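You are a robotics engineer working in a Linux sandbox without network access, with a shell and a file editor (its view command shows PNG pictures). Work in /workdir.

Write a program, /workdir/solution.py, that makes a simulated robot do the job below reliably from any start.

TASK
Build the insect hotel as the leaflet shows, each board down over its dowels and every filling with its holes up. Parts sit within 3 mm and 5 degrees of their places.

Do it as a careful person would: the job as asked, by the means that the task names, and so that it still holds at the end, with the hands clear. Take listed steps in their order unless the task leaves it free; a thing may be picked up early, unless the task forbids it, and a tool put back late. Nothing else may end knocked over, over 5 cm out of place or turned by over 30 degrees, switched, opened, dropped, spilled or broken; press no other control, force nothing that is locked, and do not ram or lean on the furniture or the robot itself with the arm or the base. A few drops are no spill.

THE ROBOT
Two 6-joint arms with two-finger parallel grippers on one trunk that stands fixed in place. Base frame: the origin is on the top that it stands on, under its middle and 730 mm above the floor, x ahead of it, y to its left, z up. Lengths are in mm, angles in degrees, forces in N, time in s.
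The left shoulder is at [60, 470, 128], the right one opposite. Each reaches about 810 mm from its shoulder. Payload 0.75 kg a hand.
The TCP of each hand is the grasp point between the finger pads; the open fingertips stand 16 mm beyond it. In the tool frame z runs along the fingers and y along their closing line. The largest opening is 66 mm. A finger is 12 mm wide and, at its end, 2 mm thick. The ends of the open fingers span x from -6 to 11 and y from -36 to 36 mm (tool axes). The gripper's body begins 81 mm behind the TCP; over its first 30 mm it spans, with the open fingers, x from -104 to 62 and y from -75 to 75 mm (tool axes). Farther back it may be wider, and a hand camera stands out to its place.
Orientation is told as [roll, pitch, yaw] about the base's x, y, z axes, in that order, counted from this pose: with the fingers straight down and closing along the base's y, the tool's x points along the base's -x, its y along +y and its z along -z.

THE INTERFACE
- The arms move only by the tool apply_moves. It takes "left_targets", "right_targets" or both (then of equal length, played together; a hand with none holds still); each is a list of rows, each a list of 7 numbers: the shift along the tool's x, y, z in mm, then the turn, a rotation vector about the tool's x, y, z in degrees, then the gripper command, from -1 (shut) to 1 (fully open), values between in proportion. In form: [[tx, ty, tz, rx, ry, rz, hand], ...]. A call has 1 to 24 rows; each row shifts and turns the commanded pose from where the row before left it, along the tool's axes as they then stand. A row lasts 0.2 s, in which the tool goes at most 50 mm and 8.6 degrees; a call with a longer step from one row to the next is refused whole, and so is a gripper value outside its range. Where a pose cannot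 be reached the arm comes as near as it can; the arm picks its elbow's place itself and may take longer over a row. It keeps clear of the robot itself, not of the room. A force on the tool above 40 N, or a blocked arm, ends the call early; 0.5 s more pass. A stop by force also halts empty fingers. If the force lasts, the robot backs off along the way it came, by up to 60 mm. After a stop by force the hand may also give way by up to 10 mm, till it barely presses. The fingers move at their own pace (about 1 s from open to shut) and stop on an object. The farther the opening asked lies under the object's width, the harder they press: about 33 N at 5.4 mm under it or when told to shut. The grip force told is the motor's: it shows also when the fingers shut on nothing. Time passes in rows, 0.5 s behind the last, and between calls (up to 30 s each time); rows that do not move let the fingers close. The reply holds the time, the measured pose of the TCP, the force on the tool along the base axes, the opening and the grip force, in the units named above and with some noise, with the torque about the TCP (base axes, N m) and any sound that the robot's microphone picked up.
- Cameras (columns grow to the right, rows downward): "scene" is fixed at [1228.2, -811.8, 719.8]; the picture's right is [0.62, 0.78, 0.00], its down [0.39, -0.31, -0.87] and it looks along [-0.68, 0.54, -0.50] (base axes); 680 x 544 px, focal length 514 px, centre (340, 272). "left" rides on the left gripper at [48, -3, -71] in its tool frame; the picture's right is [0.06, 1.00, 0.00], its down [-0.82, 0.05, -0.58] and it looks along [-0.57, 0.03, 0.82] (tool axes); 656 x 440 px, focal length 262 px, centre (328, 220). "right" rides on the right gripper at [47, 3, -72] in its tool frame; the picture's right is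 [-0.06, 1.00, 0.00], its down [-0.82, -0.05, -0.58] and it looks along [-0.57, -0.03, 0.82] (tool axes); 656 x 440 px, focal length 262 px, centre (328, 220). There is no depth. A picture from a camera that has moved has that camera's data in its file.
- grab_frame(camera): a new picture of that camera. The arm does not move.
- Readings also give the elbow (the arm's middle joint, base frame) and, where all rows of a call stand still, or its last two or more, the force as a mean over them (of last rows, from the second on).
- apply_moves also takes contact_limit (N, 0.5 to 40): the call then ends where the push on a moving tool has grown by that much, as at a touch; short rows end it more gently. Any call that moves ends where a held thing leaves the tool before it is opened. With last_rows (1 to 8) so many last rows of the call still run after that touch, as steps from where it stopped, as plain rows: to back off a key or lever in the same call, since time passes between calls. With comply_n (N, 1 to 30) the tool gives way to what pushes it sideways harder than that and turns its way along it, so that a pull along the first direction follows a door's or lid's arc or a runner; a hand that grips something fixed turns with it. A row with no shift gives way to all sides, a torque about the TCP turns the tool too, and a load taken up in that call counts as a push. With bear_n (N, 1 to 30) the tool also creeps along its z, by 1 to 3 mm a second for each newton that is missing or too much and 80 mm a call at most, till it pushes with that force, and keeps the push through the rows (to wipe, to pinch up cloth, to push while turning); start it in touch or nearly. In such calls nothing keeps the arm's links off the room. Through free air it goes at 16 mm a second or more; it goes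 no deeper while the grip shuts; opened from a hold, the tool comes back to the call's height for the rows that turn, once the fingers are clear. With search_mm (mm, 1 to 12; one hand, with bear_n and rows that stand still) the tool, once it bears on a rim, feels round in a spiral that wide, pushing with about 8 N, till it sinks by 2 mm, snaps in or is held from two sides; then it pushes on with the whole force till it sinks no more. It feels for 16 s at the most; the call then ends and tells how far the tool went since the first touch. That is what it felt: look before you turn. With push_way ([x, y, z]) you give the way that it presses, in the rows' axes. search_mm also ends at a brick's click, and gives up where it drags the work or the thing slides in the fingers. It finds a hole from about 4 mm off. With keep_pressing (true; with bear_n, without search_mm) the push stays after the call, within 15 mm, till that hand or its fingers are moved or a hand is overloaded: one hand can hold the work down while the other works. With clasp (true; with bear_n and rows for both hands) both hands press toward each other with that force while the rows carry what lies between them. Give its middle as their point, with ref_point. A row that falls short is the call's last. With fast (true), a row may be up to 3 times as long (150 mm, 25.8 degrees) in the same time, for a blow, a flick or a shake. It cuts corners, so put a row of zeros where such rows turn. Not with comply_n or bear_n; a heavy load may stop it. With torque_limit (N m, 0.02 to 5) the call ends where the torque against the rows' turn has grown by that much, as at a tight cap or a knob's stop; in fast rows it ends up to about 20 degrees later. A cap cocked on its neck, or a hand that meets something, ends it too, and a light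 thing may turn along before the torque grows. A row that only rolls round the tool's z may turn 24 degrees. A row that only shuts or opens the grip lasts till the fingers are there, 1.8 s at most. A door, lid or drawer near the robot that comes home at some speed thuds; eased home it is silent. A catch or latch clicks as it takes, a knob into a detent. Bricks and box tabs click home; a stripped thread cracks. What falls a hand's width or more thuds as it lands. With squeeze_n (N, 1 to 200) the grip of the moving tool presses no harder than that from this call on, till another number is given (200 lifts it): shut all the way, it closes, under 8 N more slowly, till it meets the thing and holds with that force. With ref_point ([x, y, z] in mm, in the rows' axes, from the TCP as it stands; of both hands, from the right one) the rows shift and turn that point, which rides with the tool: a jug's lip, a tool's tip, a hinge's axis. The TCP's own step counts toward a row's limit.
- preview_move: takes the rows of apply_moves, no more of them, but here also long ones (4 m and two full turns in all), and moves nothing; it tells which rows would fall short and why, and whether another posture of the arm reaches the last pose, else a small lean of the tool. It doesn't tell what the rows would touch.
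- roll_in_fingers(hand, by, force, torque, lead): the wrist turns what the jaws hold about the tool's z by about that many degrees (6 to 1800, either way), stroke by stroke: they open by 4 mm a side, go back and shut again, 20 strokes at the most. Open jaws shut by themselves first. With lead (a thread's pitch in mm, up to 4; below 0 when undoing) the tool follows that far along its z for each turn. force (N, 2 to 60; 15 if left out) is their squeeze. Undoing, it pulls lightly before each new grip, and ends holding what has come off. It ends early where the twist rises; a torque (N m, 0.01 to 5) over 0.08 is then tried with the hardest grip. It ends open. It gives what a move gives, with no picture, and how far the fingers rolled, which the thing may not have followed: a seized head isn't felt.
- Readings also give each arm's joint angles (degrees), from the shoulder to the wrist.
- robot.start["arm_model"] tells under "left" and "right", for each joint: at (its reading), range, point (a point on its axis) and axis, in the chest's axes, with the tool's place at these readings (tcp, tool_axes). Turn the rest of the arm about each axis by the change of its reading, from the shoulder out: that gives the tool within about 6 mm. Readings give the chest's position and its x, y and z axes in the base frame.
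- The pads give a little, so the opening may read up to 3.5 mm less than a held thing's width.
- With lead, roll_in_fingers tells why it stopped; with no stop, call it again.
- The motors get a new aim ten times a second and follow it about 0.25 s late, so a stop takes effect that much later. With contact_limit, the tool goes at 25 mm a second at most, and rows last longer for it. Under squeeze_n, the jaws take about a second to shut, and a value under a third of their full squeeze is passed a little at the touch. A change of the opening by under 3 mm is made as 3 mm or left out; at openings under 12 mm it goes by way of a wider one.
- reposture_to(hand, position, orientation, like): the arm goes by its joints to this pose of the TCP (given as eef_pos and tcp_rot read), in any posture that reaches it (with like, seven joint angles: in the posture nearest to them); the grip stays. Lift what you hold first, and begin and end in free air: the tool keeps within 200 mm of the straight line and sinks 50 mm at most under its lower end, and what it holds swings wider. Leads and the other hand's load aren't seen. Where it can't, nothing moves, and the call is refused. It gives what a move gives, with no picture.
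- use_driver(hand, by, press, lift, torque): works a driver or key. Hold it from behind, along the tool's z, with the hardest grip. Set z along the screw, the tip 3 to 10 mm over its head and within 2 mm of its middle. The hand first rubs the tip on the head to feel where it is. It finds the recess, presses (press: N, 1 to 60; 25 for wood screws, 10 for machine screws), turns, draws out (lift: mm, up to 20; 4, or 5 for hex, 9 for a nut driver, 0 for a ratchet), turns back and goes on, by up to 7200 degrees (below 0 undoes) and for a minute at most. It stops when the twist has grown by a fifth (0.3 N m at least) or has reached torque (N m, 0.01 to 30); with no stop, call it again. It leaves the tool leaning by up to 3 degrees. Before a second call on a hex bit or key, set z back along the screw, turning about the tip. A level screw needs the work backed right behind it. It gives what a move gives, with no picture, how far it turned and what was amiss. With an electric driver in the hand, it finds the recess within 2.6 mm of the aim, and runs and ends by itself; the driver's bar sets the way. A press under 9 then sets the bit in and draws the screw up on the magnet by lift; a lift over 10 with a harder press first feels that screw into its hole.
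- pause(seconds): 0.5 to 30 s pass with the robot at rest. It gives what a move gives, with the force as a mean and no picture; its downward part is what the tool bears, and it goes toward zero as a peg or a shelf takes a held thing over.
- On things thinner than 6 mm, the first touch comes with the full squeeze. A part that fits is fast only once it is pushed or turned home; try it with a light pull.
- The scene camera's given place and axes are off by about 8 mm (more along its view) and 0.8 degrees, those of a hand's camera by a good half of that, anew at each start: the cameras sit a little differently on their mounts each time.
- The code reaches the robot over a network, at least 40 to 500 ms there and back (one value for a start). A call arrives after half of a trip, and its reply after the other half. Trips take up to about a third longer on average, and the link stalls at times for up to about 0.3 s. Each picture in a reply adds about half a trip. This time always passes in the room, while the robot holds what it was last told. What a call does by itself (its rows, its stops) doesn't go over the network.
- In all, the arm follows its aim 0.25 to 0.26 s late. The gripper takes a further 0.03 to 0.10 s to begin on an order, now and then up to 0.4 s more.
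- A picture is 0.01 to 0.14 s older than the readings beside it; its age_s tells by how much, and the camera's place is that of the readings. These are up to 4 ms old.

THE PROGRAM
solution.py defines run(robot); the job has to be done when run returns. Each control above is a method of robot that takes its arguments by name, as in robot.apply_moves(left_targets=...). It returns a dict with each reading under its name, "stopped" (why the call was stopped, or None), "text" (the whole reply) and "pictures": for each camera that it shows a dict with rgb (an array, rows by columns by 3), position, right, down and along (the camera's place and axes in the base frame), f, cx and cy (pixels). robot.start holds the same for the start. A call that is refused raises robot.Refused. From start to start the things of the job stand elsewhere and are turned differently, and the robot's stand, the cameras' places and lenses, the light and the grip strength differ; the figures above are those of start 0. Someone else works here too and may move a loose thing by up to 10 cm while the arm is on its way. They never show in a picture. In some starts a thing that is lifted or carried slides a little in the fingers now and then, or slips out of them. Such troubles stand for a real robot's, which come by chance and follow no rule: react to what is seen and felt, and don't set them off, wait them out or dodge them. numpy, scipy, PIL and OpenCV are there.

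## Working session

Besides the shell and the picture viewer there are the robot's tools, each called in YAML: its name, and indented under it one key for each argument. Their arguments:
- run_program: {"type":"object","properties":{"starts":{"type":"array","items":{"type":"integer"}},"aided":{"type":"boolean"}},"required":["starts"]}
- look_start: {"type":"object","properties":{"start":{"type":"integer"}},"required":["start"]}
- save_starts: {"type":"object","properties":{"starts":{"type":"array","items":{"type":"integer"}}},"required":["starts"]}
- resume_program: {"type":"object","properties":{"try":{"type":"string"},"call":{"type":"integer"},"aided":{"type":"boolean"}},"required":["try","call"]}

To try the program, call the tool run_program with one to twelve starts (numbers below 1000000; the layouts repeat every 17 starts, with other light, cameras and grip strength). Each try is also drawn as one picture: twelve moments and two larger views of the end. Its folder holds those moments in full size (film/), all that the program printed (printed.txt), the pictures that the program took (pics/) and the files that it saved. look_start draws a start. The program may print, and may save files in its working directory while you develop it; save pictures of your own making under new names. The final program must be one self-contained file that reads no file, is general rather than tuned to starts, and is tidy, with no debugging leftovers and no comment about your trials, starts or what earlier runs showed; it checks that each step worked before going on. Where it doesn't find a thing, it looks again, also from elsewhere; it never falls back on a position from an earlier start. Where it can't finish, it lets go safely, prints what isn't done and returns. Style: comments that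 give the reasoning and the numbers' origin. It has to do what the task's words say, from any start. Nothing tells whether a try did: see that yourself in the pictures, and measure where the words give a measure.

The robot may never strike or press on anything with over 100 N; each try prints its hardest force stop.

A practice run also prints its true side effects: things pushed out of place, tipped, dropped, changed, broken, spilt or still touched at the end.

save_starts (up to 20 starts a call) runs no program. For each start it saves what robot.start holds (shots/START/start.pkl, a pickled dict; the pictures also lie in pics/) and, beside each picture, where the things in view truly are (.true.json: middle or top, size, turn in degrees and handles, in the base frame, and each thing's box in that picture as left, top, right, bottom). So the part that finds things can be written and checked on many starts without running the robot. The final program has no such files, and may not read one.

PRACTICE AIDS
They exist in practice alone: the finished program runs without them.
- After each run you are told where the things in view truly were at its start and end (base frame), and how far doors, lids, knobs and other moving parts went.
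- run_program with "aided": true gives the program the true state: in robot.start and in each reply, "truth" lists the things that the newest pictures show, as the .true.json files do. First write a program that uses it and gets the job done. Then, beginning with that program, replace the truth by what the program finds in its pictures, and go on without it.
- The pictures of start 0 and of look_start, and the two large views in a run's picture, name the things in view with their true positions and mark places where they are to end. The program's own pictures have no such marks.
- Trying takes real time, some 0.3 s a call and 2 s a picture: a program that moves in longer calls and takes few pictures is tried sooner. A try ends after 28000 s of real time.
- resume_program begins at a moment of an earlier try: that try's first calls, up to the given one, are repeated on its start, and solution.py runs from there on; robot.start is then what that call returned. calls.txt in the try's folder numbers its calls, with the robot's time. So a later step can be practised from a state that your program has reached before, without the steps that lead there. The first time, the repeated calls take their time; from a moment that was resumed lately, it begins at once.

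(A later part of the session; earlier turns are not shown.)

```bash
cd /workdir; cat src/30_vision.py src/35_parts.py
```

```text
# ---------------------------------------------------------------------------------------------
# Seeing: models of the things are fitted to the edges in the hand cameras' pictures
# ---------------------------------------------------------------------------------------------

def tint(rgb):
    """Two colour ratios and a lightly weighted brightness, as logarithms: shade moves only the last."""
    log = np.log(np.asarray(rgb, np.float32) + 6)
    return np.stack([log[..., 0] - log[..., 1], log[..., 1] - log[..., 2], 0.3 * log[..., 1]], -1)


# Typical colours of upward faces; each camera's cast is taken off by way of the bench top.
PAINT = {name: tint(rgb) for name, rgb in {
    'bench': (190, 163, 118), 'mat': (95, 108, 118), 'card': (205, 200, 190), 'back': (128, 82, 60),
    'pine': (220, 190, 135), 'red': (185, 70, 55), 'green': (70, 115, 70), 'block': (200, 150, 93),
    'brick': (195, 104, 72), 'sleeve': (175, 131, 80), 'cane': (135, 115, 68), 'bark': (65, 50, 38),
    'grain': (222, 192, 133), 'finger': (45, 44, 44)}.items()}


def unlike(tints, paint):
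    """Distance from a paint in the colour ratios, in units of their usual scatter."""
    ratios = (PAINT[paint] if isinstance(paint, str) else paint)[:2]
    return norm(tints[..., :2] - ratios, axis=-1) / (0.04 + 0.1 * norm(ratios))


def strokes(a, b, step, least=1):
    """Evenly spaced points of a segment, each with the segment's direction."""
    a, b = np.array(a, float), np.array(b, float)
    n = max(least, round(norm(b - a) / step))
    return [(a + (b - a) * (i + 0.5) / n, unit(b - a)) for i in range(n)]


class Solid:
    """A convex body: its bounding planes, their colours and points along its edges."""

    def __init__(self, points, paint, top=None, step=4.0, least=1):
        hull = ConvexHull(points)
        self.points = hull.points[hull.vertices]
        self.centre = self.points.mean(0)
        self.radius = norm(self.points - self.centre, axis=1).max()
        self.planes = hull.equations[np.unique(hull.equations.round(4), axis=0, return_index=True)[1]]
        self.tints = np.where(abs(self.planes[:, 2:3]) > 0.99, PAINT[top or paint], PAINT[paint])
        edges = []
        for f, corners in enumerate(hull.simplices):
            for k, g in enumerate(hull.neighbors[f]):
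                n1, n2 = hull.equations[[f, g], :3]
                if g > f and n1 @ n2 < 0.9999:
                    edges += [(*s, n1, n2) for s in strokes(*hull.points[np.delete(corners, k)], step, least)]
        self.edges = np.array(edges)


def prism(outline, z0, z1, paint, **options):
    return Solid([(x, y, z) for x, y in outline for z in (z0, z1)], paint, **options)


def rectangle(length, width):
    return np.array([(1, 1), (-1, 1), (-1, -1), (1, -1)]) * [length / 2, width / 2]


def circle(radius, n, centre=(0, 0)):
    a = np.arange(n) * 2 * np.pi / n
    return radius * np.c_[np.cos(a), np.sin(a)] + centre


class Shape:
    """Solids, the middles of holes in a top or bottom, and drawn edges: (point, direction, normal, change of tint)."""

    def __init__(self, solids, drawn=(), holes=()):
        self.solids, self.holes = solids, np.reshape(holes, (-1, 3))
        self.foot = np.array([p for s in solids[:1] for p in s.points if p[2] < 1])
        self.drawn = np.array(drawn).reshape(-1, 4, 3)
        self.edges = np.concatenate([s.edges for s in solids] + [np.zeros((0, 4, 3))])


class Thing:
    def __init__(self, shape, T, kind=None):
        self.shape, self.T, self.kind = shape, T, kind


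def depth_in(things, points, reach=30):
    """How deep each point lies in the things; negative outside them, and told only within reach."""
    deepest = np.full(len(points), -float(reach))
    for thing in things:
        local = place(inv(thing.T), points)
        for solid in thing.shape.solids:
            near = norm(local - solid.centre, axis=1) < solid.radius + reach
            if near.any():
                depth = -(local[near] @ solid.planes[:, :3].T + solid.planes[:, 3]).max(1)
                deepest[near] = np.maximum(deepest[near], depth)
    return deepest


def sample(image, uv):
    if not len(uv):
        return np.zeros(uv.shape[:-1] + image.shape[2:])
    grid = uv.astype(np.float32).reshape(len(uv), -1, 2)
    found = cv2.remap(image, grid, None, cv2.INTER_LINEAR, borderMode=cv2.BORDER_REPLICATE)
    return found.reshape(uv.shape[:-1] + image.shape[2:])


class View:
    """A picture with the true place of its camera and the part of it that the fingers hide."""

    def __init__(self, picture, T, balance=0.0):
        self.rgb = np.asarray(picture['rgb'], np.float32)
        self.f, self.c = picture['f'], np.array([picture['cx'], picture['cy']]) - 0.5
        self.T, self.balance = T, balance
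        self.hidden = np.zeros(self.rgb.shape[:2], np.uint8)
        # Beyond the bench's edge, things stand against the pale floor and not against wood.
        tints = tint(cv2.blur(self.rgb, (3, 3))) - balance
        pale = (unlike(tints, 'card') < 2.6) & (tints[..., 2] > PAINT['bench'][2] - 0.15)
        self.pale = cv2.dilate(cv2.erode(np.float32(pale), np.ones((3, 3))), np.ones((11, 11)))

    def hide(self, points):
        uv = np.clip(self.project(points)[0], -5000, 5000)
        outline = cv2.convexHull(uv.round().astype(np.int32))
        cv2.fillConvexPoly(self.hidden, outline, 1)
        cv2.polylines(self.hidden, [outline], True, 1, 7)

    def project(self, points):
        q = place(inv(self.T), points)
        return self.c + self.f * q[..., :2] / np.maximum(q[..., 2:], 1.0), q[..., 2]

    def shows(self, uv, depth):
        h, w = self.hidden.shape
        inside = (depth > 12) & (uv > 3).all(-1) & (uv < [w - 4, h - 4]).all(-1)
        at = np.where(inside[..., None], uv, 0).round().astype(int)
        return inside & (self.hidden[at[..., 1], at[..., 0]] == 0)

    def cast(self, things, uv):
        """Depth and tint that the model predicts at these pixels."""
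        rays = np.c_[(uv - self.c) / self.f, np.ones(len(uv))] @ self.T[:3, :3].T
        depth = self.T[2, 3] / np.maximum(-rays[:, 2], 1e-3)
        colour = np.where(sample(self.pale, uv)[:, None] > 0.5, PAINT['card'], PAINT['bench'])
        for thing in things:
            eye, local = place(inv(thing.T), self.T[:3, 3]), rays @ thing.T[:3, :3]
            ways = unit(local)
            for solid in thing.shape.solids:
                to = solid.centre - eye
                near = np.flatnonzero(to @ to - (ways @ to)**2 < solid.radius**2)
                slope = local[near] @ solid.planes[:, :3].T
                t = -(solid.planes[:, :3] @ eye + solid.planes[:, 3]) / np.where(abs(slope) < 1e-9, 1e-9, slope)
                enter = np.where(slope < 0, t, -1e9)
                face, enter = enter.argmax(1), enter.max(1)
                hit = (enter < np.where(slope < 0, 1e9, t).min(1)) & (enter > 0) & (enter < depth[near])
                depth[near[hit]] = enter[hit]
                # The light comes from above: a wall is about a third darker than a top.
                shade = 0.12 * (solid.planes[face[hit], :3] @ thing.T[2, :3] - 1)
                colour[near[hit]] = solid.tints[face[hit]] + np.outer(shade, Z)
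        return depth, colour

    def marks(self, thing, others, faint=False):
        """The thing's edge points that should show, if asked the faint ones too: model point, pixel, normal, change of tint."""
        edges, drawn = thing.shape.edges, thing.shape.drawn
        eye = place(inv(thing.T), self.T[:3, 3])
        least, most = np.sort((unit(eye - edges[:, :1]) * edges[:, 2:]).sum(2)).T
        # The edges of a face that is seen edge-on fall together, and only the nearest of them counts.
        sharp = (edges[:, 2] * edges[:, 3]).sum(1) < 0.6
        edges = edges[np.where(sharp, most > 0.08, (least <= 0) & (most > 0))]
        drawn = drawn[(unit(eye - drawn[:, 0]) * drawn[:, 2]).sum(1) > 0.3]
        both = np.concatenate([edges, drawn])
        uv, depth = self.project(place(thing.T, both[:, 0]))
        keep = np.flatnonzero(self.shows(uv, depth))
        both, uv, depth = both[keep], uv[keep], depth[keep]
        along = unit(self.project(place(thing.T, both[:, 0] + 0.1 * both[:, 1]))[0] - uv)
        across = along[:, ::-1] * [1, -1]
        far, colour = self.cast([thing, *others], np.concatenate([uv, uv + 1.5 * across, uv - 1.5 * across]))
        colour = colour.reshape(3, -1, 3)
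        change = np.where((keep < len(edges))[:, None], colour[1] - colour[2], both[:, 3])
        far = far.reshape(3, -1)
        if faint:
            # Of two like faces, one behind the other, the farther is mostly in shade.
            like = (norm(change, axis=1) < 0.05) & (abs(far[2] - far[1]) > 10)
            change[like] = np.outer(np.sign(far[2] - far[1])[like], 0.05 * Z)
        good = (far[0] > depth - 0.7) & (norm(change, axis=1) > 0.04)
        return both[good, 0], uv[good], across[good], change[good]

    def holes(self, thing, others):
        """For each hole that should show, whether it is darker than the face around it."""
        holes = thing.shape.holes
        facing = unit(place(inv(thing.T), self.T[:3, 3]) - holes)[:, 2] * np.where(holes[:, 2] > 1, 1, -1)
        ring = np.pad(np.r_[circle(1.5, 4), circle(5.3, 8)], ((0, 0), (0, 1)))
        uv, depth = self.project(place(thing.T, holes[:, None] + ring))
        # A hole has to be some pixels across to be told.
        keep = self.shows(uv, depth).all(1) & (5 * facing * self.f / np.maximum(depth[:, 0], 1) > 1.8)
        if not keep.any():
            return np.zeros(0, bool)
        light = np.sort(sample(self.rgb, uv[keep]).sum(2)[:, :4])[:, 0], sample(self.rgb, uv[keep]).sum(2)[:, 4:]
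        free = self.cast(others, uv[keep, 0])[0] > depth[keep, 0] - 1
        return (light[0] < 0.75 * np.median(light[1], 1))[free]

    def edges(self, uv, across, change, reach, doubt):
        """The places on a line across each mark, and how well each is an edge with the expected change of tint.

        Between like colours shade may upset the expectation; there any sharp step counts too, by the share doubt.
        """
        t = np.arange(-reach - 4, reach + 4.01, 0.5)
        line = uv[:, None] + t[None, :, None] * across[:, None]
        along = (across[:, ::-1] * [1, -1])[:, None]
        profile = np.mean([sample(self.rgb, line + k * along) for k in ((-2, -1, 0, 1, 2) if doubt else (-1, 0, 1))], 0)
        tints, light = tint(profile), np.log(profile.sum(2) + 30)
        step = tints[:, 12:-4] - tints[:, 4:-12]
        slope = norm(profile[:, 8:-6] - profile[:, 6:-8], axis=2)
        before, slope, after = slope[:, :-2], slope[:, 1:-1], slope[:, 2:]
        agree = np.clip((unit(step) * unit(change)[:, None]).sum(2), 0, 1)**2
        size = norm(step, axis=2) / norm(change, axis=1)[:, None] + 1e-6
        size = np.clip(np.minimum(size, 3 / size), 0, 1)
        # A step over 4 px, less the even slope that its surroundings have; wood grain stays under 4 %.
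        sharp = abs(2 * (light[:, 12:-4] - light[:, 4:-12]) - (light[:, 16:] - light[:, :-16]))
        alike = np.clip(1.5 - norm(change[:, :2], axis=1, keepdims=True) / 0.2, 0, 1)
        match = np.maximum(agree * size, doubt * alike * np.clip(sharp / 0.04 - 0.5, 0, 1.5))
        places = t[8:-8] + 0.25 * (after - before) / np.maximum(2 * slope - before - after, 1e-3)
        peak = (slope >= before) & (slope >= after)
        return np.where(peak, places, t[8:-8]), peak * np.sqrt(slope) * match

    def seek(self, uv, across, change, radius, doubt=0.0):
        """For each mark, how far across it the best edge lies, and its score; 0.8 is good enough."""
        places, score = self.edges(uv, across, change, radius, doubt)
        score = score * np.exp(-0.5 * (places / radius)**2)
        best = np.arange(len(uv)), score.argmax(1)
        return places[best], score[best]


def credit(score):
    """What an edge is worth as evidence: about 1 for a clear one."""
    return 1.5 * score / (score + 2)


class Fit:
    """Fits a thing's pose to its edges in some views.

    spread says how far the pose may be off, along and about its own axes. The result is the pose T,
    its information matrix, the number of marks that should show, those found, their share and their worth.
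    """

    def __init__(self, thing, views, others, spread, radii=(8, 4, 2.5, 2), prior=None, doubt=0.0):
        others = [o for o in others if o is not thing]
        prior = thing.T if prior is None else prior
        trial, pull = Thing(thing.shape, thing.T), np.diag(1 / np.square(spread))
        self.T, self.info, self.count, self.share, self.worth = thing.T, np.zeros((6, 6)), 0, 0.0, 0.0
        self.found = np.zeros((0, 3))
        for radius in radii:
            found, scores, self.count = [], [], 0
            for view in views:
                points, uv, across, change = view.marks(trial, others, doubt > 0)
                if len(points):
                    t, score = view.seek(uv, across, change, radius, doubt)
                    ok = score > 0.8
                    scores.append(score[ok])
                    found.append((view, points[ok], (uv + t[:, None] * across)[ok], across[ok]))
                    self.count += len(points)
            if not found:
                return
            for scale in np.array([0.5, 0.25, 0.25]) * radius:
                miss, slopes = (np.concatenate(part) for part in zip(*(self.misses(trial.T, *f) for f in found)))
                # Neighbouring marks share their errors, so each counts as good to 0.6 px only.
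                weights = credit(np.concatenate(scores)) / (1 + (miss / scale)**2) / max(0.6, scale)**2
                self.info = slopes.T @ (weights[:, None] * slopes)
                push = slopes.T @ (weights * miss) + pull @ offset(trial.T, prior)
                trial.T = nudged(trial.T, np.linalg.solve(self.info + pull, push))
        self.found = np.concatenate([points for _, points, *_ in found])[abs(miss) < 1.0]
        self.T, self.share = trial.T, len(self.found) / self.count
        self.worth = 0.6**2 * weights.sum() - 0.3 * self.count

    @staticmethod
    def misses(T, view, points, uv, across):
        seen, depth = view.project(place(T, points))
        pulled = np.c_[across * view.f, -(across * (seen - view.c)).sum(1)] / depth[:, None]
        pulled = pulled @ view.T[:3, :3].T @ T[:3, :3]
        return ((uv - seen) * across).sum(1), np.c_[pulled, np.radians(np.cross(points, pulled))]


# ---------------------------------------------------------------------------------------------
# The kit. Sizes were measured on the parts; each shape has its origin in the middle of its foot.
# The hotel's frame lies under the middle cross board, on the bench, with y towards the gable.
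# ---------------------------------------------------------------------------------------------

THICK = 12.0            # of all boards; the dowels stand as high again
MAT = 9.0               # the height of the two mats on which the parts stand
RACK, TRAY = rectangle(256, 286), rectangle(256, 256)
BOARDS = {'side': (131.4, 55, 'pine'), 'cross': (118, 55, 'pine'), 'divider': (52, 55, 'pine'),
          'ceiling': (144, 55, 'red'), 'long roof': (130.2, 64, 'green'), 'short roof': (117.5, 64, 'green')}
# The leaflet's steps 2 to 6, in their order: the places of the boards.
WALLS = [*[('side', flat(x, -6, 90, THICK)) for x in (-66, 66)],
         *[('cross', flat(0, y, 0, THICK)) for y in (-66, 0)],
         *[('divider', flat(0, y, 90, THICK)) for y in (-33, 33)],
         ('ceiling', flat(0, 66, 0, THICK)),
         ('long roof', flat(-41.7, 111.9, 45, THICK)), ('short roof', flat(46.25, 107.35, -45, THICK))]
# Steps 7 to 10. The four cells are 54 mm square; the log has 2 mm to spare all round in the gable.
FILLINGS = [*[('block', flat(x, x, 0, THICK)) for x in (-33, 33)],
            *[('brick', flat(-33, 33 + y, 0, THICK)) for y in (13.5, -13.5)],
            *[('reeds', flat(33 + x, -33 + y, 0, THICK)) for x in (-13.5, 13.5) for y in (-13.5, 13.5)],
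            ('log', flat(0, 102, 0, THICK))]
GOALS = WALLS + FILLINGS
BASE = [[(-79.4, -77.8), (79.4, -77.8), (79.4, 69.5), (-79.4, 69.5)],
        [(-79.9, 52), (79.9, 52), (97.6, 69.5), (0, 167.4), (-97.6, 69.5)]]
BASE_OUTLINE = np.array([BASE[0][0], BASE[0][1], *BASE[1][1:], BASE[1][0]])
MIDDLE = np.array([0, 32, 0])       # of the smallest circle round the back board


def dowels(kind, T):
    """A board's two dowels stand 13 mm from its ends."""
    return place(T, np.outer([-1, 1], X) * (BOARDS[kind][0] / 2 - 13))[:, :2]


def dowel(at):
    rings = ((3.1, THICK), (3.1, 21.7), (1.9, 2 * THICK))
    return Solid([(*p, z) for r, z in rings for p in circle(r, 12, at)], 'pine')


def grid(xs, ys, z):
    return [(x, y, z) for x in xs for y in ys]


SIZES = {kind: np.array([length, THICK, height]) for kind, (length, height, _) in BOARDS.items()}
SIZES.update(block=np.array([53.0, 53, 50]), brick=np.array([53.0, 26, 50]),
             reeds=np.array([26.0, 26, 50]), log=np.array([57.0, 57, 50]))
ROUND = ('reeds', 'log')
SHAPES = {kind: Shape([prism(rectangle(length, THICK), 0, height, paint, step=3)],
                      holes=np.c_[dowels(kind, np.eye(4)), [0, 0]])
          for kind, (length, height, paint) in BOARDS.items()}
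SHAPES.update(
    block=Shape([prism(rectangle(53, 53), 0, 50, 'block', step=3)], holes=grid((-16.5, 0, 16.5), (-16.5, 0, 16.5), 50)),
    brick=Shape([prism(rectangle(53, 26), 0, 50, 'brick', step=3)], holes=grid((-18.2, -6.1, 6.1, 18.2), (-5.5, 5.5), 50)),
    reeds=Shape([prism(circle(13, 20), 0, 50, 'sleeve', top='cane', step=3)]),
    # The log's bark is 2 mm thick, so its bright top is a little smaller than the log.
    log=Shape([Solid([(*p, z) for r, z in ((28.5, 0.7), (28.5, 47.5), (26.3, 50)) for p in circle(r, 32)],
                     'bark', 'grain', 3.5)], holes=[(0, 0, 50)]))


def drilled(kind, radii):
    """A filling with the rims of its holes, which show from near by."""
    shape = SHAPES[kind]
    holes = [50 * Z] if kind in ROUND else shape.holes
    return Shape(shape.solids, [(hole + radius * np.r_[way, 0], np.cross(Z, np.r_[way, 0]), Z, (0.05, 0.1, -0.4))
                                for hole, radius in zip(holes, radii) for way in circle(1, 8)], shape.holes)


def shaded(kind):
    """A board in the fingers: the hand's shade makes its top darker than its sides.

    Its short edges tell how it has swung, so they get as many marks as the long ones.
    """
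    length, height, paint = BOARDS[kind]
    solid = prism(rectangle(length, THICK), 0, height, paint, step=5, least=10)
    solid.tints = solid.tints - np.outer(solid.planes[:, 2] > 0.5, 0.18 * Z)
    return Shape([solid])


CLOSE_UP = dict({kind: shaded(kind) for kind in BOARDS}, block=drilled('block', [3, 4, 3, 4, 4, 4, 3, 4, 3]), brick=drilled('brick', [2.7] * 8),
                reeds=drilled('reeds', [3]), log=drilled('log', [3.7]))
# In its cell the outline of a block or brick is not to be told from the rims of the walls, but its holes are.
BUILT_IN = dict(CLOSE_UP, **{kind: Shape([], CLOSE_UP[kind].drawn) for kind in ('block', 'brick')})


def moved(solid, T):
    copy = Solid.__new__(Solid)
    copy.points, copy.centre = place(T, solid.points), place(T, solid.centre)
    copy.radius, copy.tints = solid.radius, solid.tints
    normals = solid.planes[:, :3] @ T[:3, :3].T
    copy.planes = np.c_[normals, solid.planes[:, 3] - normals @ T[:3, 3]]
    copy.edges = solid.edges @ T[:3, :3].T + np.outer([1, 0, 0, 0], T[:3, 3])
    return copy


def bare_dowels(built):
    return [at for kind, T in WALLS[len(built):] for at in dowels(kind, T)]


def hotel_shape(built):
    """The back board with the parts that are built in, and the dowels that are still bare."""
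    solids = [prism(outline, 0, THICK, 'back') for outline in BASE]
    solids += [moved(solid, part.T) for part in built for solid in part.shape.solids]
    return Shape(solids + [dowel(at) for at in bare_dowels(built)])


BARE = hotel_shape([])
# The leaflet is a 420 x 300 mm card that leans back by 30 degrees on two gussets, over a flap on the bench.
LEAN = rot('Y', -30) @ Z
CARD = [y * Y + h * LEAN + t * (rot('Y', -30) @ X) for y in (-210, 210) for h in (0, 300) for t in (0, -3)]
FOOTPRINT = rectangle(190, 420) - [95, 0]
GUSSETS = [p + y * Y for p in (-3 * X, -180 * X, 234 * LEAN) for y in (-127, 127)]
LEAFLET = Shape([Solid(CARD, 'card', step=10), Solid(GUSSETS, 'card', step=50), prism(FOOTPRINT, 0, 2, 'card', step=50)])

# A finger, with y counted from its inner face: the three straight edges that its camera sees
# against the room, and two hulls that cover all of it.
FINGER_EDGES = [[(8.33, 2.19, 16.73), (16.85, 17.83, -22.92)], [(-1.43, 0, 16.68), (8.22, 0, 16.56)],
                [(-18.04, 4.25, -33.96), (-1.33, 0, 16.86)]]
FINGER_HULLS = [[(8.3, 0, 16.7), (8.3, 2.2, 16.7), (-1.4, 0, 16.8), (-1.4, 2.2, 16.8), (20, 4.4, -39),
                 (20, 23.5, -37), (-23.5, 5.5, -50), (-20, 24, -50)],
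                [(20, 4.4, -39), (23, 28, -40), (21, 34, -52), (12, 95, -56), (-40, 95, -50), (-40, 5.5, -56)]]


def both_fingers(points, gap):
    return [(np.array(points) + gap / 2 * Y) * (1, side, 1) for side in (1, -1)]


def finger_edges(gap):
    drawn = []
    for edge in FINGER_EDGES:
        for side, ends in zip((1, -1), both_fingers(edge, gap)):
            drawn += [(p, d, unit(MOUNT['left'][:3, 3] - p), side * np.array([0.05, 0.08, 0.3]))
                      for p, d in strokes(*ends, 2.0)]
    return Shape([], drawn)


class Stance:
    """A way in which a part rests: the patch of it that shows from above, and the poses that look so."""

    def __init__(self, kind, R):
        size, solid = SIZES[kind], SHAPES[kind].solids[0]
        length, width, height = abs(R @ size)
        self.kind, self.upright = kind, R[2, 2] > 0.5
        self.outline, self.height, self.period = rectangle(length, width), height, 180
        self.tint = solid.tints[(solid.planes[:, :3] @ R[2]).argmax()]
        if kind in ROUND and self.upright:
            self.outline, self.period = circle(length / 2, 12), 1
        elif kind in ROUND:
            self.height = height / 2
        rest = pose(height / 2 * Z - R @ (size[2] / 2 * Z), R)
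        if self.upright:
            self.rests = [rest, pose(height * Z, rot('X', 180))]
        else:
            self.rests = [flat(0, 0, yaw) @ rest for yaw in range(0, 360, 90 if abs(length - width) < 5 else 180)]


def flips(kind):
    """The poses, in a part's own frame, at which it looks nearly the same but for its holes."""
    size, turns = SIZES[kind], [rot('X', 180), *(rot(axis, angle) for axis in 'XY' for angle in (90, -90))]
    middle = pose(size[2] / 2 * Z)
    return [middle @ pose(R=R) @ inv(middle) for R in turns if abs(abs(R @ size) - size).max() < 4]


STANCES = [Stance(kind, R) for kind, size in SIZES.items()
           for R in [np.eye(3), rot('YZ', (90, 90)), rot('Y', 90)][:2 if size[0] == size[1] else 3]]
```

```bash
cd /workdir; cat src/40_find.py
```

```text
# ---------------------------------------------------------------------------------------------
# Finding things anywhere: the pictures are laid flat at the height of a thing's top, where that
# top has its true outline and the same place in all of them.
# ---------------------------------------------------------------------------------------------

class Plan:
    """A square patch of the bench as a grid; columns run along x and rows along y."""

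    def __init__(self, centre, span, cell):
        self.cell, self.corner = cell, np.array(centre[:2], float) - span
        steps = np.arange(0, 2 * span, cell)
        self.xy = np.dstack(np.meshgrid(steps, steps)) + self.corner

    def tints(self, view, z):
        uv, depth = view.project(np.dstack([self.xy, np.full(self.xy.shape[:2], z)]))
        return tint(sample(view.rgb, uv)) - np.float32(view.balance), view.shows(uv, depth)

    def cells(self, xy):
        return (np.asarray(xy)[..., :2] - self.corner) / self.cell


def colour_cast(view, centre):
    """The commonest colour around the work, nearest to that of wood, is the bench's."""
    tints, seen = Plan(centre, 350, 4).tints(view, 0)
    tints, mode = tints[seen], PAINT['bench']
    for width in [0.12] * 4 + [0.04] * 8:
        weights = np.exp(-0.5 * (norm(tints[:, :2] - mode[:2], axis=1) / width)**2) + 1e-12
        mode = np.average(tints, 0, weights)
    return mode - PAINT['bench']


def evidence(plan, views, stance, ground):
    """Maps of how surely each cell has the colour of this top, and an edge of it facing each of 16 ways."""
    paint, z, inside, edges, count = stance.tint, ground + stance.height, 0, 0, 0.5
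    # A flat top is lit better than what lies beside it; the other tops are darker than the bench.
    light = 20 if stance.kind not in ROUND or paint[2] > PAINT['bench'][2] else -10
    ways = circle(1, 16).astype(np.float32)
    for view in views:
        tints, seen = plan.tints(view, z)
        seen = cv2.erode(seen.astype(np.uint8), np.ones((3, 3))).astype(np.float32)
        distance = unlike(cv2.GaussianBlur(tints, (0, 0), 0.7), paint)
        field = cv2.GaussianBlur(light * tints[..., 2] - np.minimum(distance, 4), (0, 0), 0.8)
        slope = np.dstack([cv2.Sobel(field, cv2.CV_32F, *d) for d in ((1, 0), (0, 1))]) / -8
        size = norm(slope, axis=2, keepdims=True) + 1e-6
        edges = edges + seen[..., None] * np.minimum(size / 0.3, 1) * np.maximum(slope @ ways.T / size, 0)**6
        inside = inside + seen * np.exp(-0.5 * (distance / 1.5)**2)
        count = count + seen
    return inside / count, np.moveaxis(edges / count[..., None], 2, 0).copy()


def spot(plan, maps, stance, most):
    """The best matches of a stance's outline in the maps: (score, x, y, yaw)."""
    pad = int(norm(stance.outline, axis=1).max() / plan.cell) + 2
    inside, edges = np.pad(maps[0], pad), np.pad(maps[1], ((0, 0), (pad, pad), (pad, pad)))
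    n = len(plan.xy)

    def read(image, point):
        column, row = np.round(point[:2] / plan.cell).astype(int) + pad
        return image[row:row + n, column:column + n]

    corners = np.c_[stance.outline, np.zeros(len(stance.outline))]
    sides = list(zip(corners, np.roll(corners, -1, 0)))
    best, best_yaw = np.zeros((n, n)), np.zeros((n, n))
    for yaw in np.arange(0, stance.period, 100 / pad):
        R, rim, fill = rot('z', yaw), 0, 0
        for a, b in sides:
            # All sides weigh alike, so that a board's short ends tell its length.
            marks = strokes(R @ a, R @ b, max(norm(b - a) / 6, 5))
            facing = edges[round((bearing(marks[0][1]) - 90) / 22.5) % 16]
            rim = rim + sum(read(facing, p) for p, _ in marks) / len(marks)
            fill = fill + read(inside, R @ (0.35 * a + 0.35 * b)) + read(inside, R @ (0.45 * a + 0.1 * b))
        score = rim * fill / (2 * len(sides)**2)
        best_yaw[score > best] = yaw
        best = np.maximum(best, score)
    peaks = np.argwhere((best == cv2.dilate(best, np.ones((7, 7)))) & (best > 0.04))
    found = [(best[r, c], *plan.xy[r, c], best_yaw[r, c]) for r, c in peaks]
    return sorted(found, reverse=True)[:most]


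def stamped(plan, votes, outline, yaws):
    """The poses, best first, at which an outline has the most votes inside and the fewest around it."""
    outline = np.pad(outline, ((0, 0), (0, 1)))
    middle, found = outline.mean(0), []
    half = int(norm(outline - middle, axis=1).max() / plan.cell) + 5
    for yaw in yaws:
        R, stamp = rot('z', yaw), np.zeros((2 * half + 1,) * 2, np.uint8)
        cv2.fillPoly(stamp, [(((outline - middle) @ R.T)[:, :2] / plan.cell + half).round().astype(np.int32)], 1)
        score = cv2.filter2D(votes, -1, 2.0 * stamp - cv2.dilate(stamp, np.ones((9, 9))), borderType=cv2.BORDER_CONSTANT)
        row, column = np.unravel_index(score.argmax(), score.shape)
        found.append((score.max(), flat(*plan.xy[row, column] - (R @ middle)[:2], yaw)))
    peaks = [f for i, f in enumerate(found) if f[0] >= max(found[i - 1][0], found[(i + 1) % len(found)][0])]
    return [T for _, T in sorted(peaks, key=lambda f: -f[0])]


def find_base(view, centre):
    """The back board in a single picture whose camera may be some degrees off."""
    plan = Plan(centre, 330, 5)
    tints, seen = plan.tints(view, THICK)
    brown = (unlike(tints, 'back') < 1.6) & (tints[..., 2] < PAINT['bench'][2] - 0.08)
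    fits = [Fit(Thing(BARE, T), [view], [], (30, 30, 30, 4, 4, 8), (14, 10, 6, 4, 2.5, 2))
            for T in stamped(plan, seen * (2.0 * brown - 1), BASE_OUTLINE, range(0, 360, 6))[:3]]
    return max(fits, key=lambda fit: fit.share * min(fit.count, 150))


def mat_votes(plan, views):
    """For each cell, from -1 where it shows the bench to 1 where it shows a blue-grey mat."""
    blue = bench = 0
    for view in views:
        tints, seen = plan.tints(view, MAT)
        blue = blue + (seen & (unlike(tints, 'mat') < 2.2) & (tints[..., 2] < PAINT['bench'][2]))
        bench = bench + (seen & (unlike(tints, 'bench') < 1.5))
    return (2 * blue - bench) / np.maximum(2 * blue + bench, 1)


def spot_mats(views, centre):
    """Roughly where the two mats lie, from the robot's right to its left."""
    plan = Plan(centre, 560, 5)
    share = np.maximum(mat_votes(plan, views), 0)
    for view in views:
        # The boards hide much of their mat, so the green of the roof boards counts for it too.
        tints, seen = plan.tints(view, 40)
        share += 3 / len(views) * (seen & (unlike(tints, 'green') < 2.2))
    share = cv2.GaussianBlur(share, (0, 0), 20)
    share[norm(plan.xy - centre[:2], axis=2) > 450] = 0
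    places = []
    for _ in range(2):
        places.append(np.r_[plan.xy[np.unravel_index(share.argmax(), share.shape)], 0])
        share[norm(plan.xy - places[-1][:2], axis=2) < 350] = -1
    return sorted(places, key=lambda p: p[1])


def find_mat(views, centre, outline):
    plan = Plan(centre, 300, 4)
    mat = Thing(Shape([prism(outline, 0, MAT, 'mat', step=8)]),
                stamped(plan, mat_votes(plan, views), outline, range(0, 180, 3))[0], 'mat')
    fit = Fit(mat, views, [], (6, 6, 0.1, 0.01, 0.01, 3), (10, 6, 4))
    mat.T = fit.T
    return mat if fit.share > 0.15 else None


def fit_fingers(picture, mount, gap):
    """How the camera truly sits on the tool, from the outline of the fingers."""
    high = pose(1000 * Z)
    view, fingers = View(picture, high @ mount), Thing(finger_edges(gap), high)
    points, _, across, change = view.marks(fingers, [])
    light = cv2.GaussianBlur(tint(view.rgb)[..., 2], (0, 0), 2.5)
    slope = np.dstack([cv2.Sobel(light, cv2.CV_32F, *d) for d in ((1, 0), (0, 1))])
    sideways = np.arange(-10, 10.1, 0.8)
    shifts = np.stack(np.meshgrid(sideways, sideways, np.arange(-20, 21, 2)), -1).reshape(-1, 3) @ mount[:3, :3].T
    uv = view.project(place(high, points) + shifts[:, None])[0]
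    score = np.clip((sample(slope, uv) * across).sum(2) * np.sign(change[:, 2]), -0.15, 0.15).mean(1)
    fingers.T = shifted(high, shifts[score.argmax()])
    fit = Fit(fingers, [view], [], (5, 5, 5, 0.4, 0.4, 0.4), (6, 4, 2.5), prior=high)
    fit.T = inv(view.T) @ fit.T
    return fit


def whitener(info, shift, angle):
    """Scales a twist to units of its error, given a fit's information and what the model leaves out."""
    covariance = inv(info + 1e-4 * np.eye(6)) + np.diag(np.repeat([shift, angle], 3)**2)
    return inv(np.linalg.cholesky(covariance))


def calibrate(arms, sightings, hotel):
    """Sets the arms' joint offsets and camera mounts so that all sightings of the hotel agree.

    A sighting is (arm, joint readings, the hotel's pose in the camera's frame, information).
    Returns the hotel's pose.
    """
    scales = [whitener(info, 0.5, 0.12) for *_, info in sightings]
    finger_scales = [whitener(arm.fingers.info, 0.1, 0.02) for arm in arms]

    def unpack(x):
        for arm, part in zip(arms, x[3:].reshape(-1, 12)):
            arm.offsets, arm.mount = part[:6], nudged(MOUNT[arm.side], part[6:])
        return flat(*x[:3])

    def misfits(x):
        T = unpack(x)
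        rows = [scale @ offset(seen, inv(arm.pose_at(q) @ arm.mount) @ T)
                for (arm, q, seen, _), scale in zip(sightings, scales)]
        rows += [scale @ offset(arm.fingers.T, inv(arm.mount)) for arm, scale in zip(arms, finger_scales)]
        # The readings are some degrees off, the mounts some millimetres and tenths of a degree.
        return np.r_[np.ravel(rows), (x[3:].reshape(-1, 12) / ([2] * 6 + [2.6, 2.6, 5] + [0.35] * 3)).ravel()]

    x = np.r_[hotel[:2, 3], bearing(hotel[:, 0]),
              np.ravel([np.r_[arm.offsets, offset(MOUNT[arm.side], arm.mount)] for arm in arms])]
    return unpack(least_squares(misfits, x, loss='soft_l1', f_scale=2, max_nfev=25).x)


def overlap(a, b):
    """How far two things reach into each other."""
    def core(thing):
        solid = thing.shape.solids[0]
        return place(thing.T, np.concatenate([solid.centre + k * (solid.edges[::3, 0] - solid.centre) for k in (0.5, 1)]))
    if norm(a.T[:2, 3] - b.T[:2, 3]) > 260:
        return -100.0
    return max(depth_in([a], core(b)).max(), depth_in([b], core(a)).max())


def hole_worth(thing, views, others):
    """How well a part's holes show where they should. From afar they are easily missed, so one outweighs three."""
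    dark = np.concatenate([view.holes(thing, others) for view in views])
    return 13 * dark.sum() - 3 * len(dark)


class Reading:
    """One explanation of what stands at a place, judged in each picture by its edges and its holes."""

    def __init__(self, kind, T, views, others):
        self.thing = thing = Thing(SHAPES[kind], T, kind)
        lean = 1.5 if kind in BOARDS else 5
        thing.T = Fit(thing, views, others, (4, 4, 3, lean, lean, 4), (5, 3, 2)).T
        # The cameras' places are a little off, each in its own way.
        fits = [Fit(thing, [view], others, (1, 1, 1, 0.3, 0.3, 0.3), (3, 2)) for view in views]
        found = np.concatenate([fit.found for fit in fits])
        self.count = sum(fit.count for fit in fits)
        self.share = len(found) / max(self.count, 1)
        self.holes = hole_worth(thing, views, others)
        self.worth = 2 * len(found) - self.count + self.holes
        # Boards of a kind differ in nothing but their length, so both ends have to show.
        self.whole = all((found[:, 0] * end > 0.45 * SIZES[kind][0]).sum() > 3 for end in (1, -1)) or kind not in BOARDS
        foot = place(thing.T, thing.shape.solids[0].points)[:, 2].min()
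        self.good = self.share > 0.6 and self.count > 25 and self.whole and -6 < foot < MAT + 7


def righted(reading, views, others):
    """The same reading turned over, if the holes then tell clearly better."""
    thing = reading.thing
    if reading.share < 0.35 or not len(thing.shape.holes):
        return reading
    options = [Reading(thing.kind, thing.T @ flip, views, others) for flip in flips(thing.kind) if reading.holes < 60]
    options = [option for option in options if option.holes > reading.holes + 4 and option.share > reading.share - 0.2]
    return max(options, key=lambda option: option.worth + option.holes, default=reading)


def readings(stance, T, views, others):
    """The best explanation by a stance: any way round, and if need be leaning, as on a mat's edge."""
    options = [Reading(stance.kind, T @ stance.rests[0], views, others)]
    if stance.upright and stance.kind not in BOARDS and 0.3 < options[0].share < 0.85:
        options += [Reading(stance.kind, twisted(T, np.r_[0, 0, 0, T[:3, :2] @ way], place(T, stance.height * Z)), views, others)
                    for way in circle(14, 4)]
    return righted(max(options, key=lambda reading: reading.worth), views, others)


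def survey(views, wanted, known, centre, span, stances=STANCES):
    """Finds up to wanted[kind] parts of each kind that are not among the known things."""
    plan, maps, guesses = Plan(centre, span, 2), {}, []
    mats = [thing for thing in known if thing.kind == 'mat']
    solid = [thing for thing in known if thing.kind != 'mat']
    for stance in stances:
        for ground in (0, MAT) if wanted.get(stance.kind) else ():
            key = tuple(stance.tint), ground + stance.height
            if key not in maps:
                maps[key] = evidence(plan, views, stance, ground)
            for score, x, y, yaw in spot(plan, maps[key], stance, 8):
                on_mat = depth_in(mats, [(x, y, MAT / 2)])[0] > 0 or depth_in(mats, place(
                    flat(x, y, yaw), np.c_[stance.outline, [MAT / 2] * len(stance.outline)])).mean() > 0
                if not mats or on_mat == (ground > 0):
                    T = flat(x, y, yaw, ground)
                    guesses.append((score, stance, T, Thing(SHAPES[stance.kind], T @ stance.rests[0])))
    guesses.sort(key=lambda guess: -guess[0])
    found = []
    while guesses:
        # The best guess competes with those that would take its place.
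        first = guesses[0]
        rivals = [g for g in guesses if g[0] > 0.5 * first[0] and overlap(g[3], first[3]) > 4][:5]
        guesses = [g for g in guesses[1:] if all(g is not rival for rival in rivals)]
        options = [readings(stance, T, views, found + known) for _, stance, T, _ in rivals]
        options = [r for r in options if r.good and all(overlap(r.thing, other) < 2.5 for other in found + solid)]
        if options:
            reading = max(options, key=lambda r: r.worth)
            found.append(reading.thing)
            reading.thing.score = (first[0], reading.share, reading.count, reading.worth)
            guesses = [g for g in guesses if overlap(g[3], reading.thing) < 4]
        if all(sum(thing.kind == kind for thing in found) >= n for kind, n in wanted.items()):
            break
    return found


def find_leaflet(views, guess, span, swing):
    """The pose, so near to a guess, at which the leaflet's outline has white inside and wood outside; and its score."""
    rims = []
    for way, depth in ((LEAN, 300), (-X, 190)):
        rims += [(y * Y + h * way, way * np.sign(1 - 2 * bool(h))) for y in np.linspace(-190, 190, 8) for h in (0, depth)]
        rims += [(y * Y + h * way, -np.sign(y) * Y) for y in (-210, 210) for h in np.arange(20, depth, 45)]
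    points, inward = np.swapaxes(rims, 0, 1)
    maps = []
    for view in views:
        tints = cv2.GaussianBlur(tint(view.rgb), (0, 0), 1) - view.balance
        white = (unlike(tints, 'card') < 2.2) & (tints[..., 2] > PAINT['bench'][2] - 0.15)
        maps.append([cv2.GaussianBlur(np.float32(mask), (0, 0), 1.2) for mask in (white, unlike(tints, 'bench') < 1.5)])
    T = guess
    for reach, cell, angle, step, gap in ((span, 12, swing, 3, 15), (15, 3, 3, 1, 6 + span / 50)):
        spots, found = np.pad(Plan(T[:2, 3], reach, cell).xy.reshape(-1, 1, 2), ((0, 0), (0, 0), (0, 1))), []
        for yaw in bearing(T[:, 0]) + np.arange(-angle, angle + 0.1, step):
            # Where the pictures tell nothing, the guess holds.
            score = -(norm(spots[:, 0] - guess[:3, 3], axis=1) + 3 * abs(wrap(yaw - bearing(guess[:, 0])))) * 5 / span
            for view, (white, wood) in zip(views, maps):
                (inner, depth), (outer, _) = (view.project(spots + place(flat(0, 0, yaw), points + k * inward)) for k in (gap, -gap))
                votes = sample(white, inner) * sample(wood, outer) - 0.5 * sample(wood, inner)
                score = score + (votes * view.shows(inner, depth)).sum(1)
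            found.append((score.max(), flat(*spots[score.argmax(), 0, :2], yaw)))
        score, T = max(found, key=lambda f: f[0])
    return T, score


def scan(thing, views, others, spread, wide, doubt):
    """The best few of many poses around a thing's own, each drawn to the edges next to it.

    To be quick, the marks are taken to move in proportion to the twist.
    """
    reach, rows = 40, []
    for view in views:
        points, uv, across, change = view.marks(thing, others, doubt > 0)
        if len(points):
            rows.append((Fit.misses(thing.T, view, points, uv, across)[1], *view.edges(uv, across, change, reach, doubt)))
    if not rows:
        return []
    slopes, places, score = map(np.concatenate, zip(*rows))
    marks, random, pull = np.arange(len(slopes)), np.random.default_rng(0), np.diag(0.6**2 / np.square(spread))
    twists = random.normal(size=(200, 6)) * np.geomspace(0.5, wide, 200)[:, None] * spread
    for radius in (8, 8, 4, 4, 2, 2, 1):
        near = np.arange(-2 * radius, 2 * radius + 1)
        windows = np.lib.stride_tricks.sliding_window_view(np.pad(score, ((0, 0), (2 * radius,) * 2)), len(near), 1)
        windows = windows * np.exp(-0.125 * (near / radius)**2)
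        moves = twists @ slopes.T
        at = np.clip(2 * (moves + reach), 0, 4 * reach).round().astype(int)
        found = credit(windows.max(2)[marks, at])
        miss = places[marks, np.clip(at + near[windows.argmax(2)[marks, at]], 0, 4 * reach)] - moves
        weights = found / (1 + (2 * miss / radius)**2)
        info = np.einsum('kn,nij->kij', weights, slopes[:, :, None] * slopes[:, None], optimize=True) + pull
        twists += np.linalg.solve(info, ((weights * miss) @ slopes - twists @ pull)[..., None])[..., 0]
    worth, best = weights.sum(1) - surprise(twists, spread), []
    while len(best) < 2 and np.isfinite(worth.max()):
        best.append(twists[worth.argmax()])
        worth[abs((twists - best[-1]) @ slopes.T).max(1) < 4] = -np.inf
    return [nudged(thing.T, twist) for twist in best]


def surprise(twists, spread):
    """How many marks it takes to believe that a thing has moved so."""
    return 1.5 * np.log(1 + np.square(twists / np.array(spread)).sum(-1))


def refit(thing, views, others, spread, wide=3, doubt=0.0):
    """Fits a thing near to where it is expected, without being caught by the first edges that it meets."""
    others = [o for o in others if o is not thing]
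    fits = [Fit(Thing(thing.shape, T), views, others, spread, (4, 2.5, 2), doubt=doubt)
            for T in [thing.T, *scan(thing, views, others, spread, wide, doubt)]]
    return max(fits, key=lambda fit: fit.worth - surprise(offset(thing.T, fit.T), spread))


def hunt(thing, view, others):
    """Fits a large thing that may have been pushed some way across the bench."""
    others = [o for o in others if o is not thing]
    tints = cv2.GaussianBlur(tint(view.rgb), (0, 0), 2)
    shifts = np.pad(Plan((0, 0), 130, 5).xy.reshape(-1, 1, 2), ((0, 0), (0, 0), (0, 1)))
    found = []
    for yaw in range(-60, 61, 4):
        T = twisted(thing.T, np.r_[0, 0, 0, 0, 0, yaw], place(thing.T, thing.shape.solids[0].centre))
        points, _, across, change = (part[::3] for part in view.marks(Thing(thing.shape, T), []))
        uv, depth = view.project(place(T, points) + shifts)
        if len(points):
            step = ((sample(tints, uv + 3 * across) - sample(tints, uv - 3 * across)) * unit(change)).sum(2)
            score = (np.clip(step, -0.15, 0.15) * view.shows(uv, depth)).sum(1)
            found.append((score.max(), shifted(T, shifts[score.argmax(), 0])))
    guesses = [thing.T] + [T for _, T in sorted(found, key=lambda f: -f[0])[:4]]
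    fits = [Fit(Thing(thing.shape, T), [view], others, (8, 8, 3, 0.7, 0.7, 4), (10, 6, 3, 2)) for T in guesses]
    return max(fits, key=lambda fit: fit.share * min(fit.count, 150))
```

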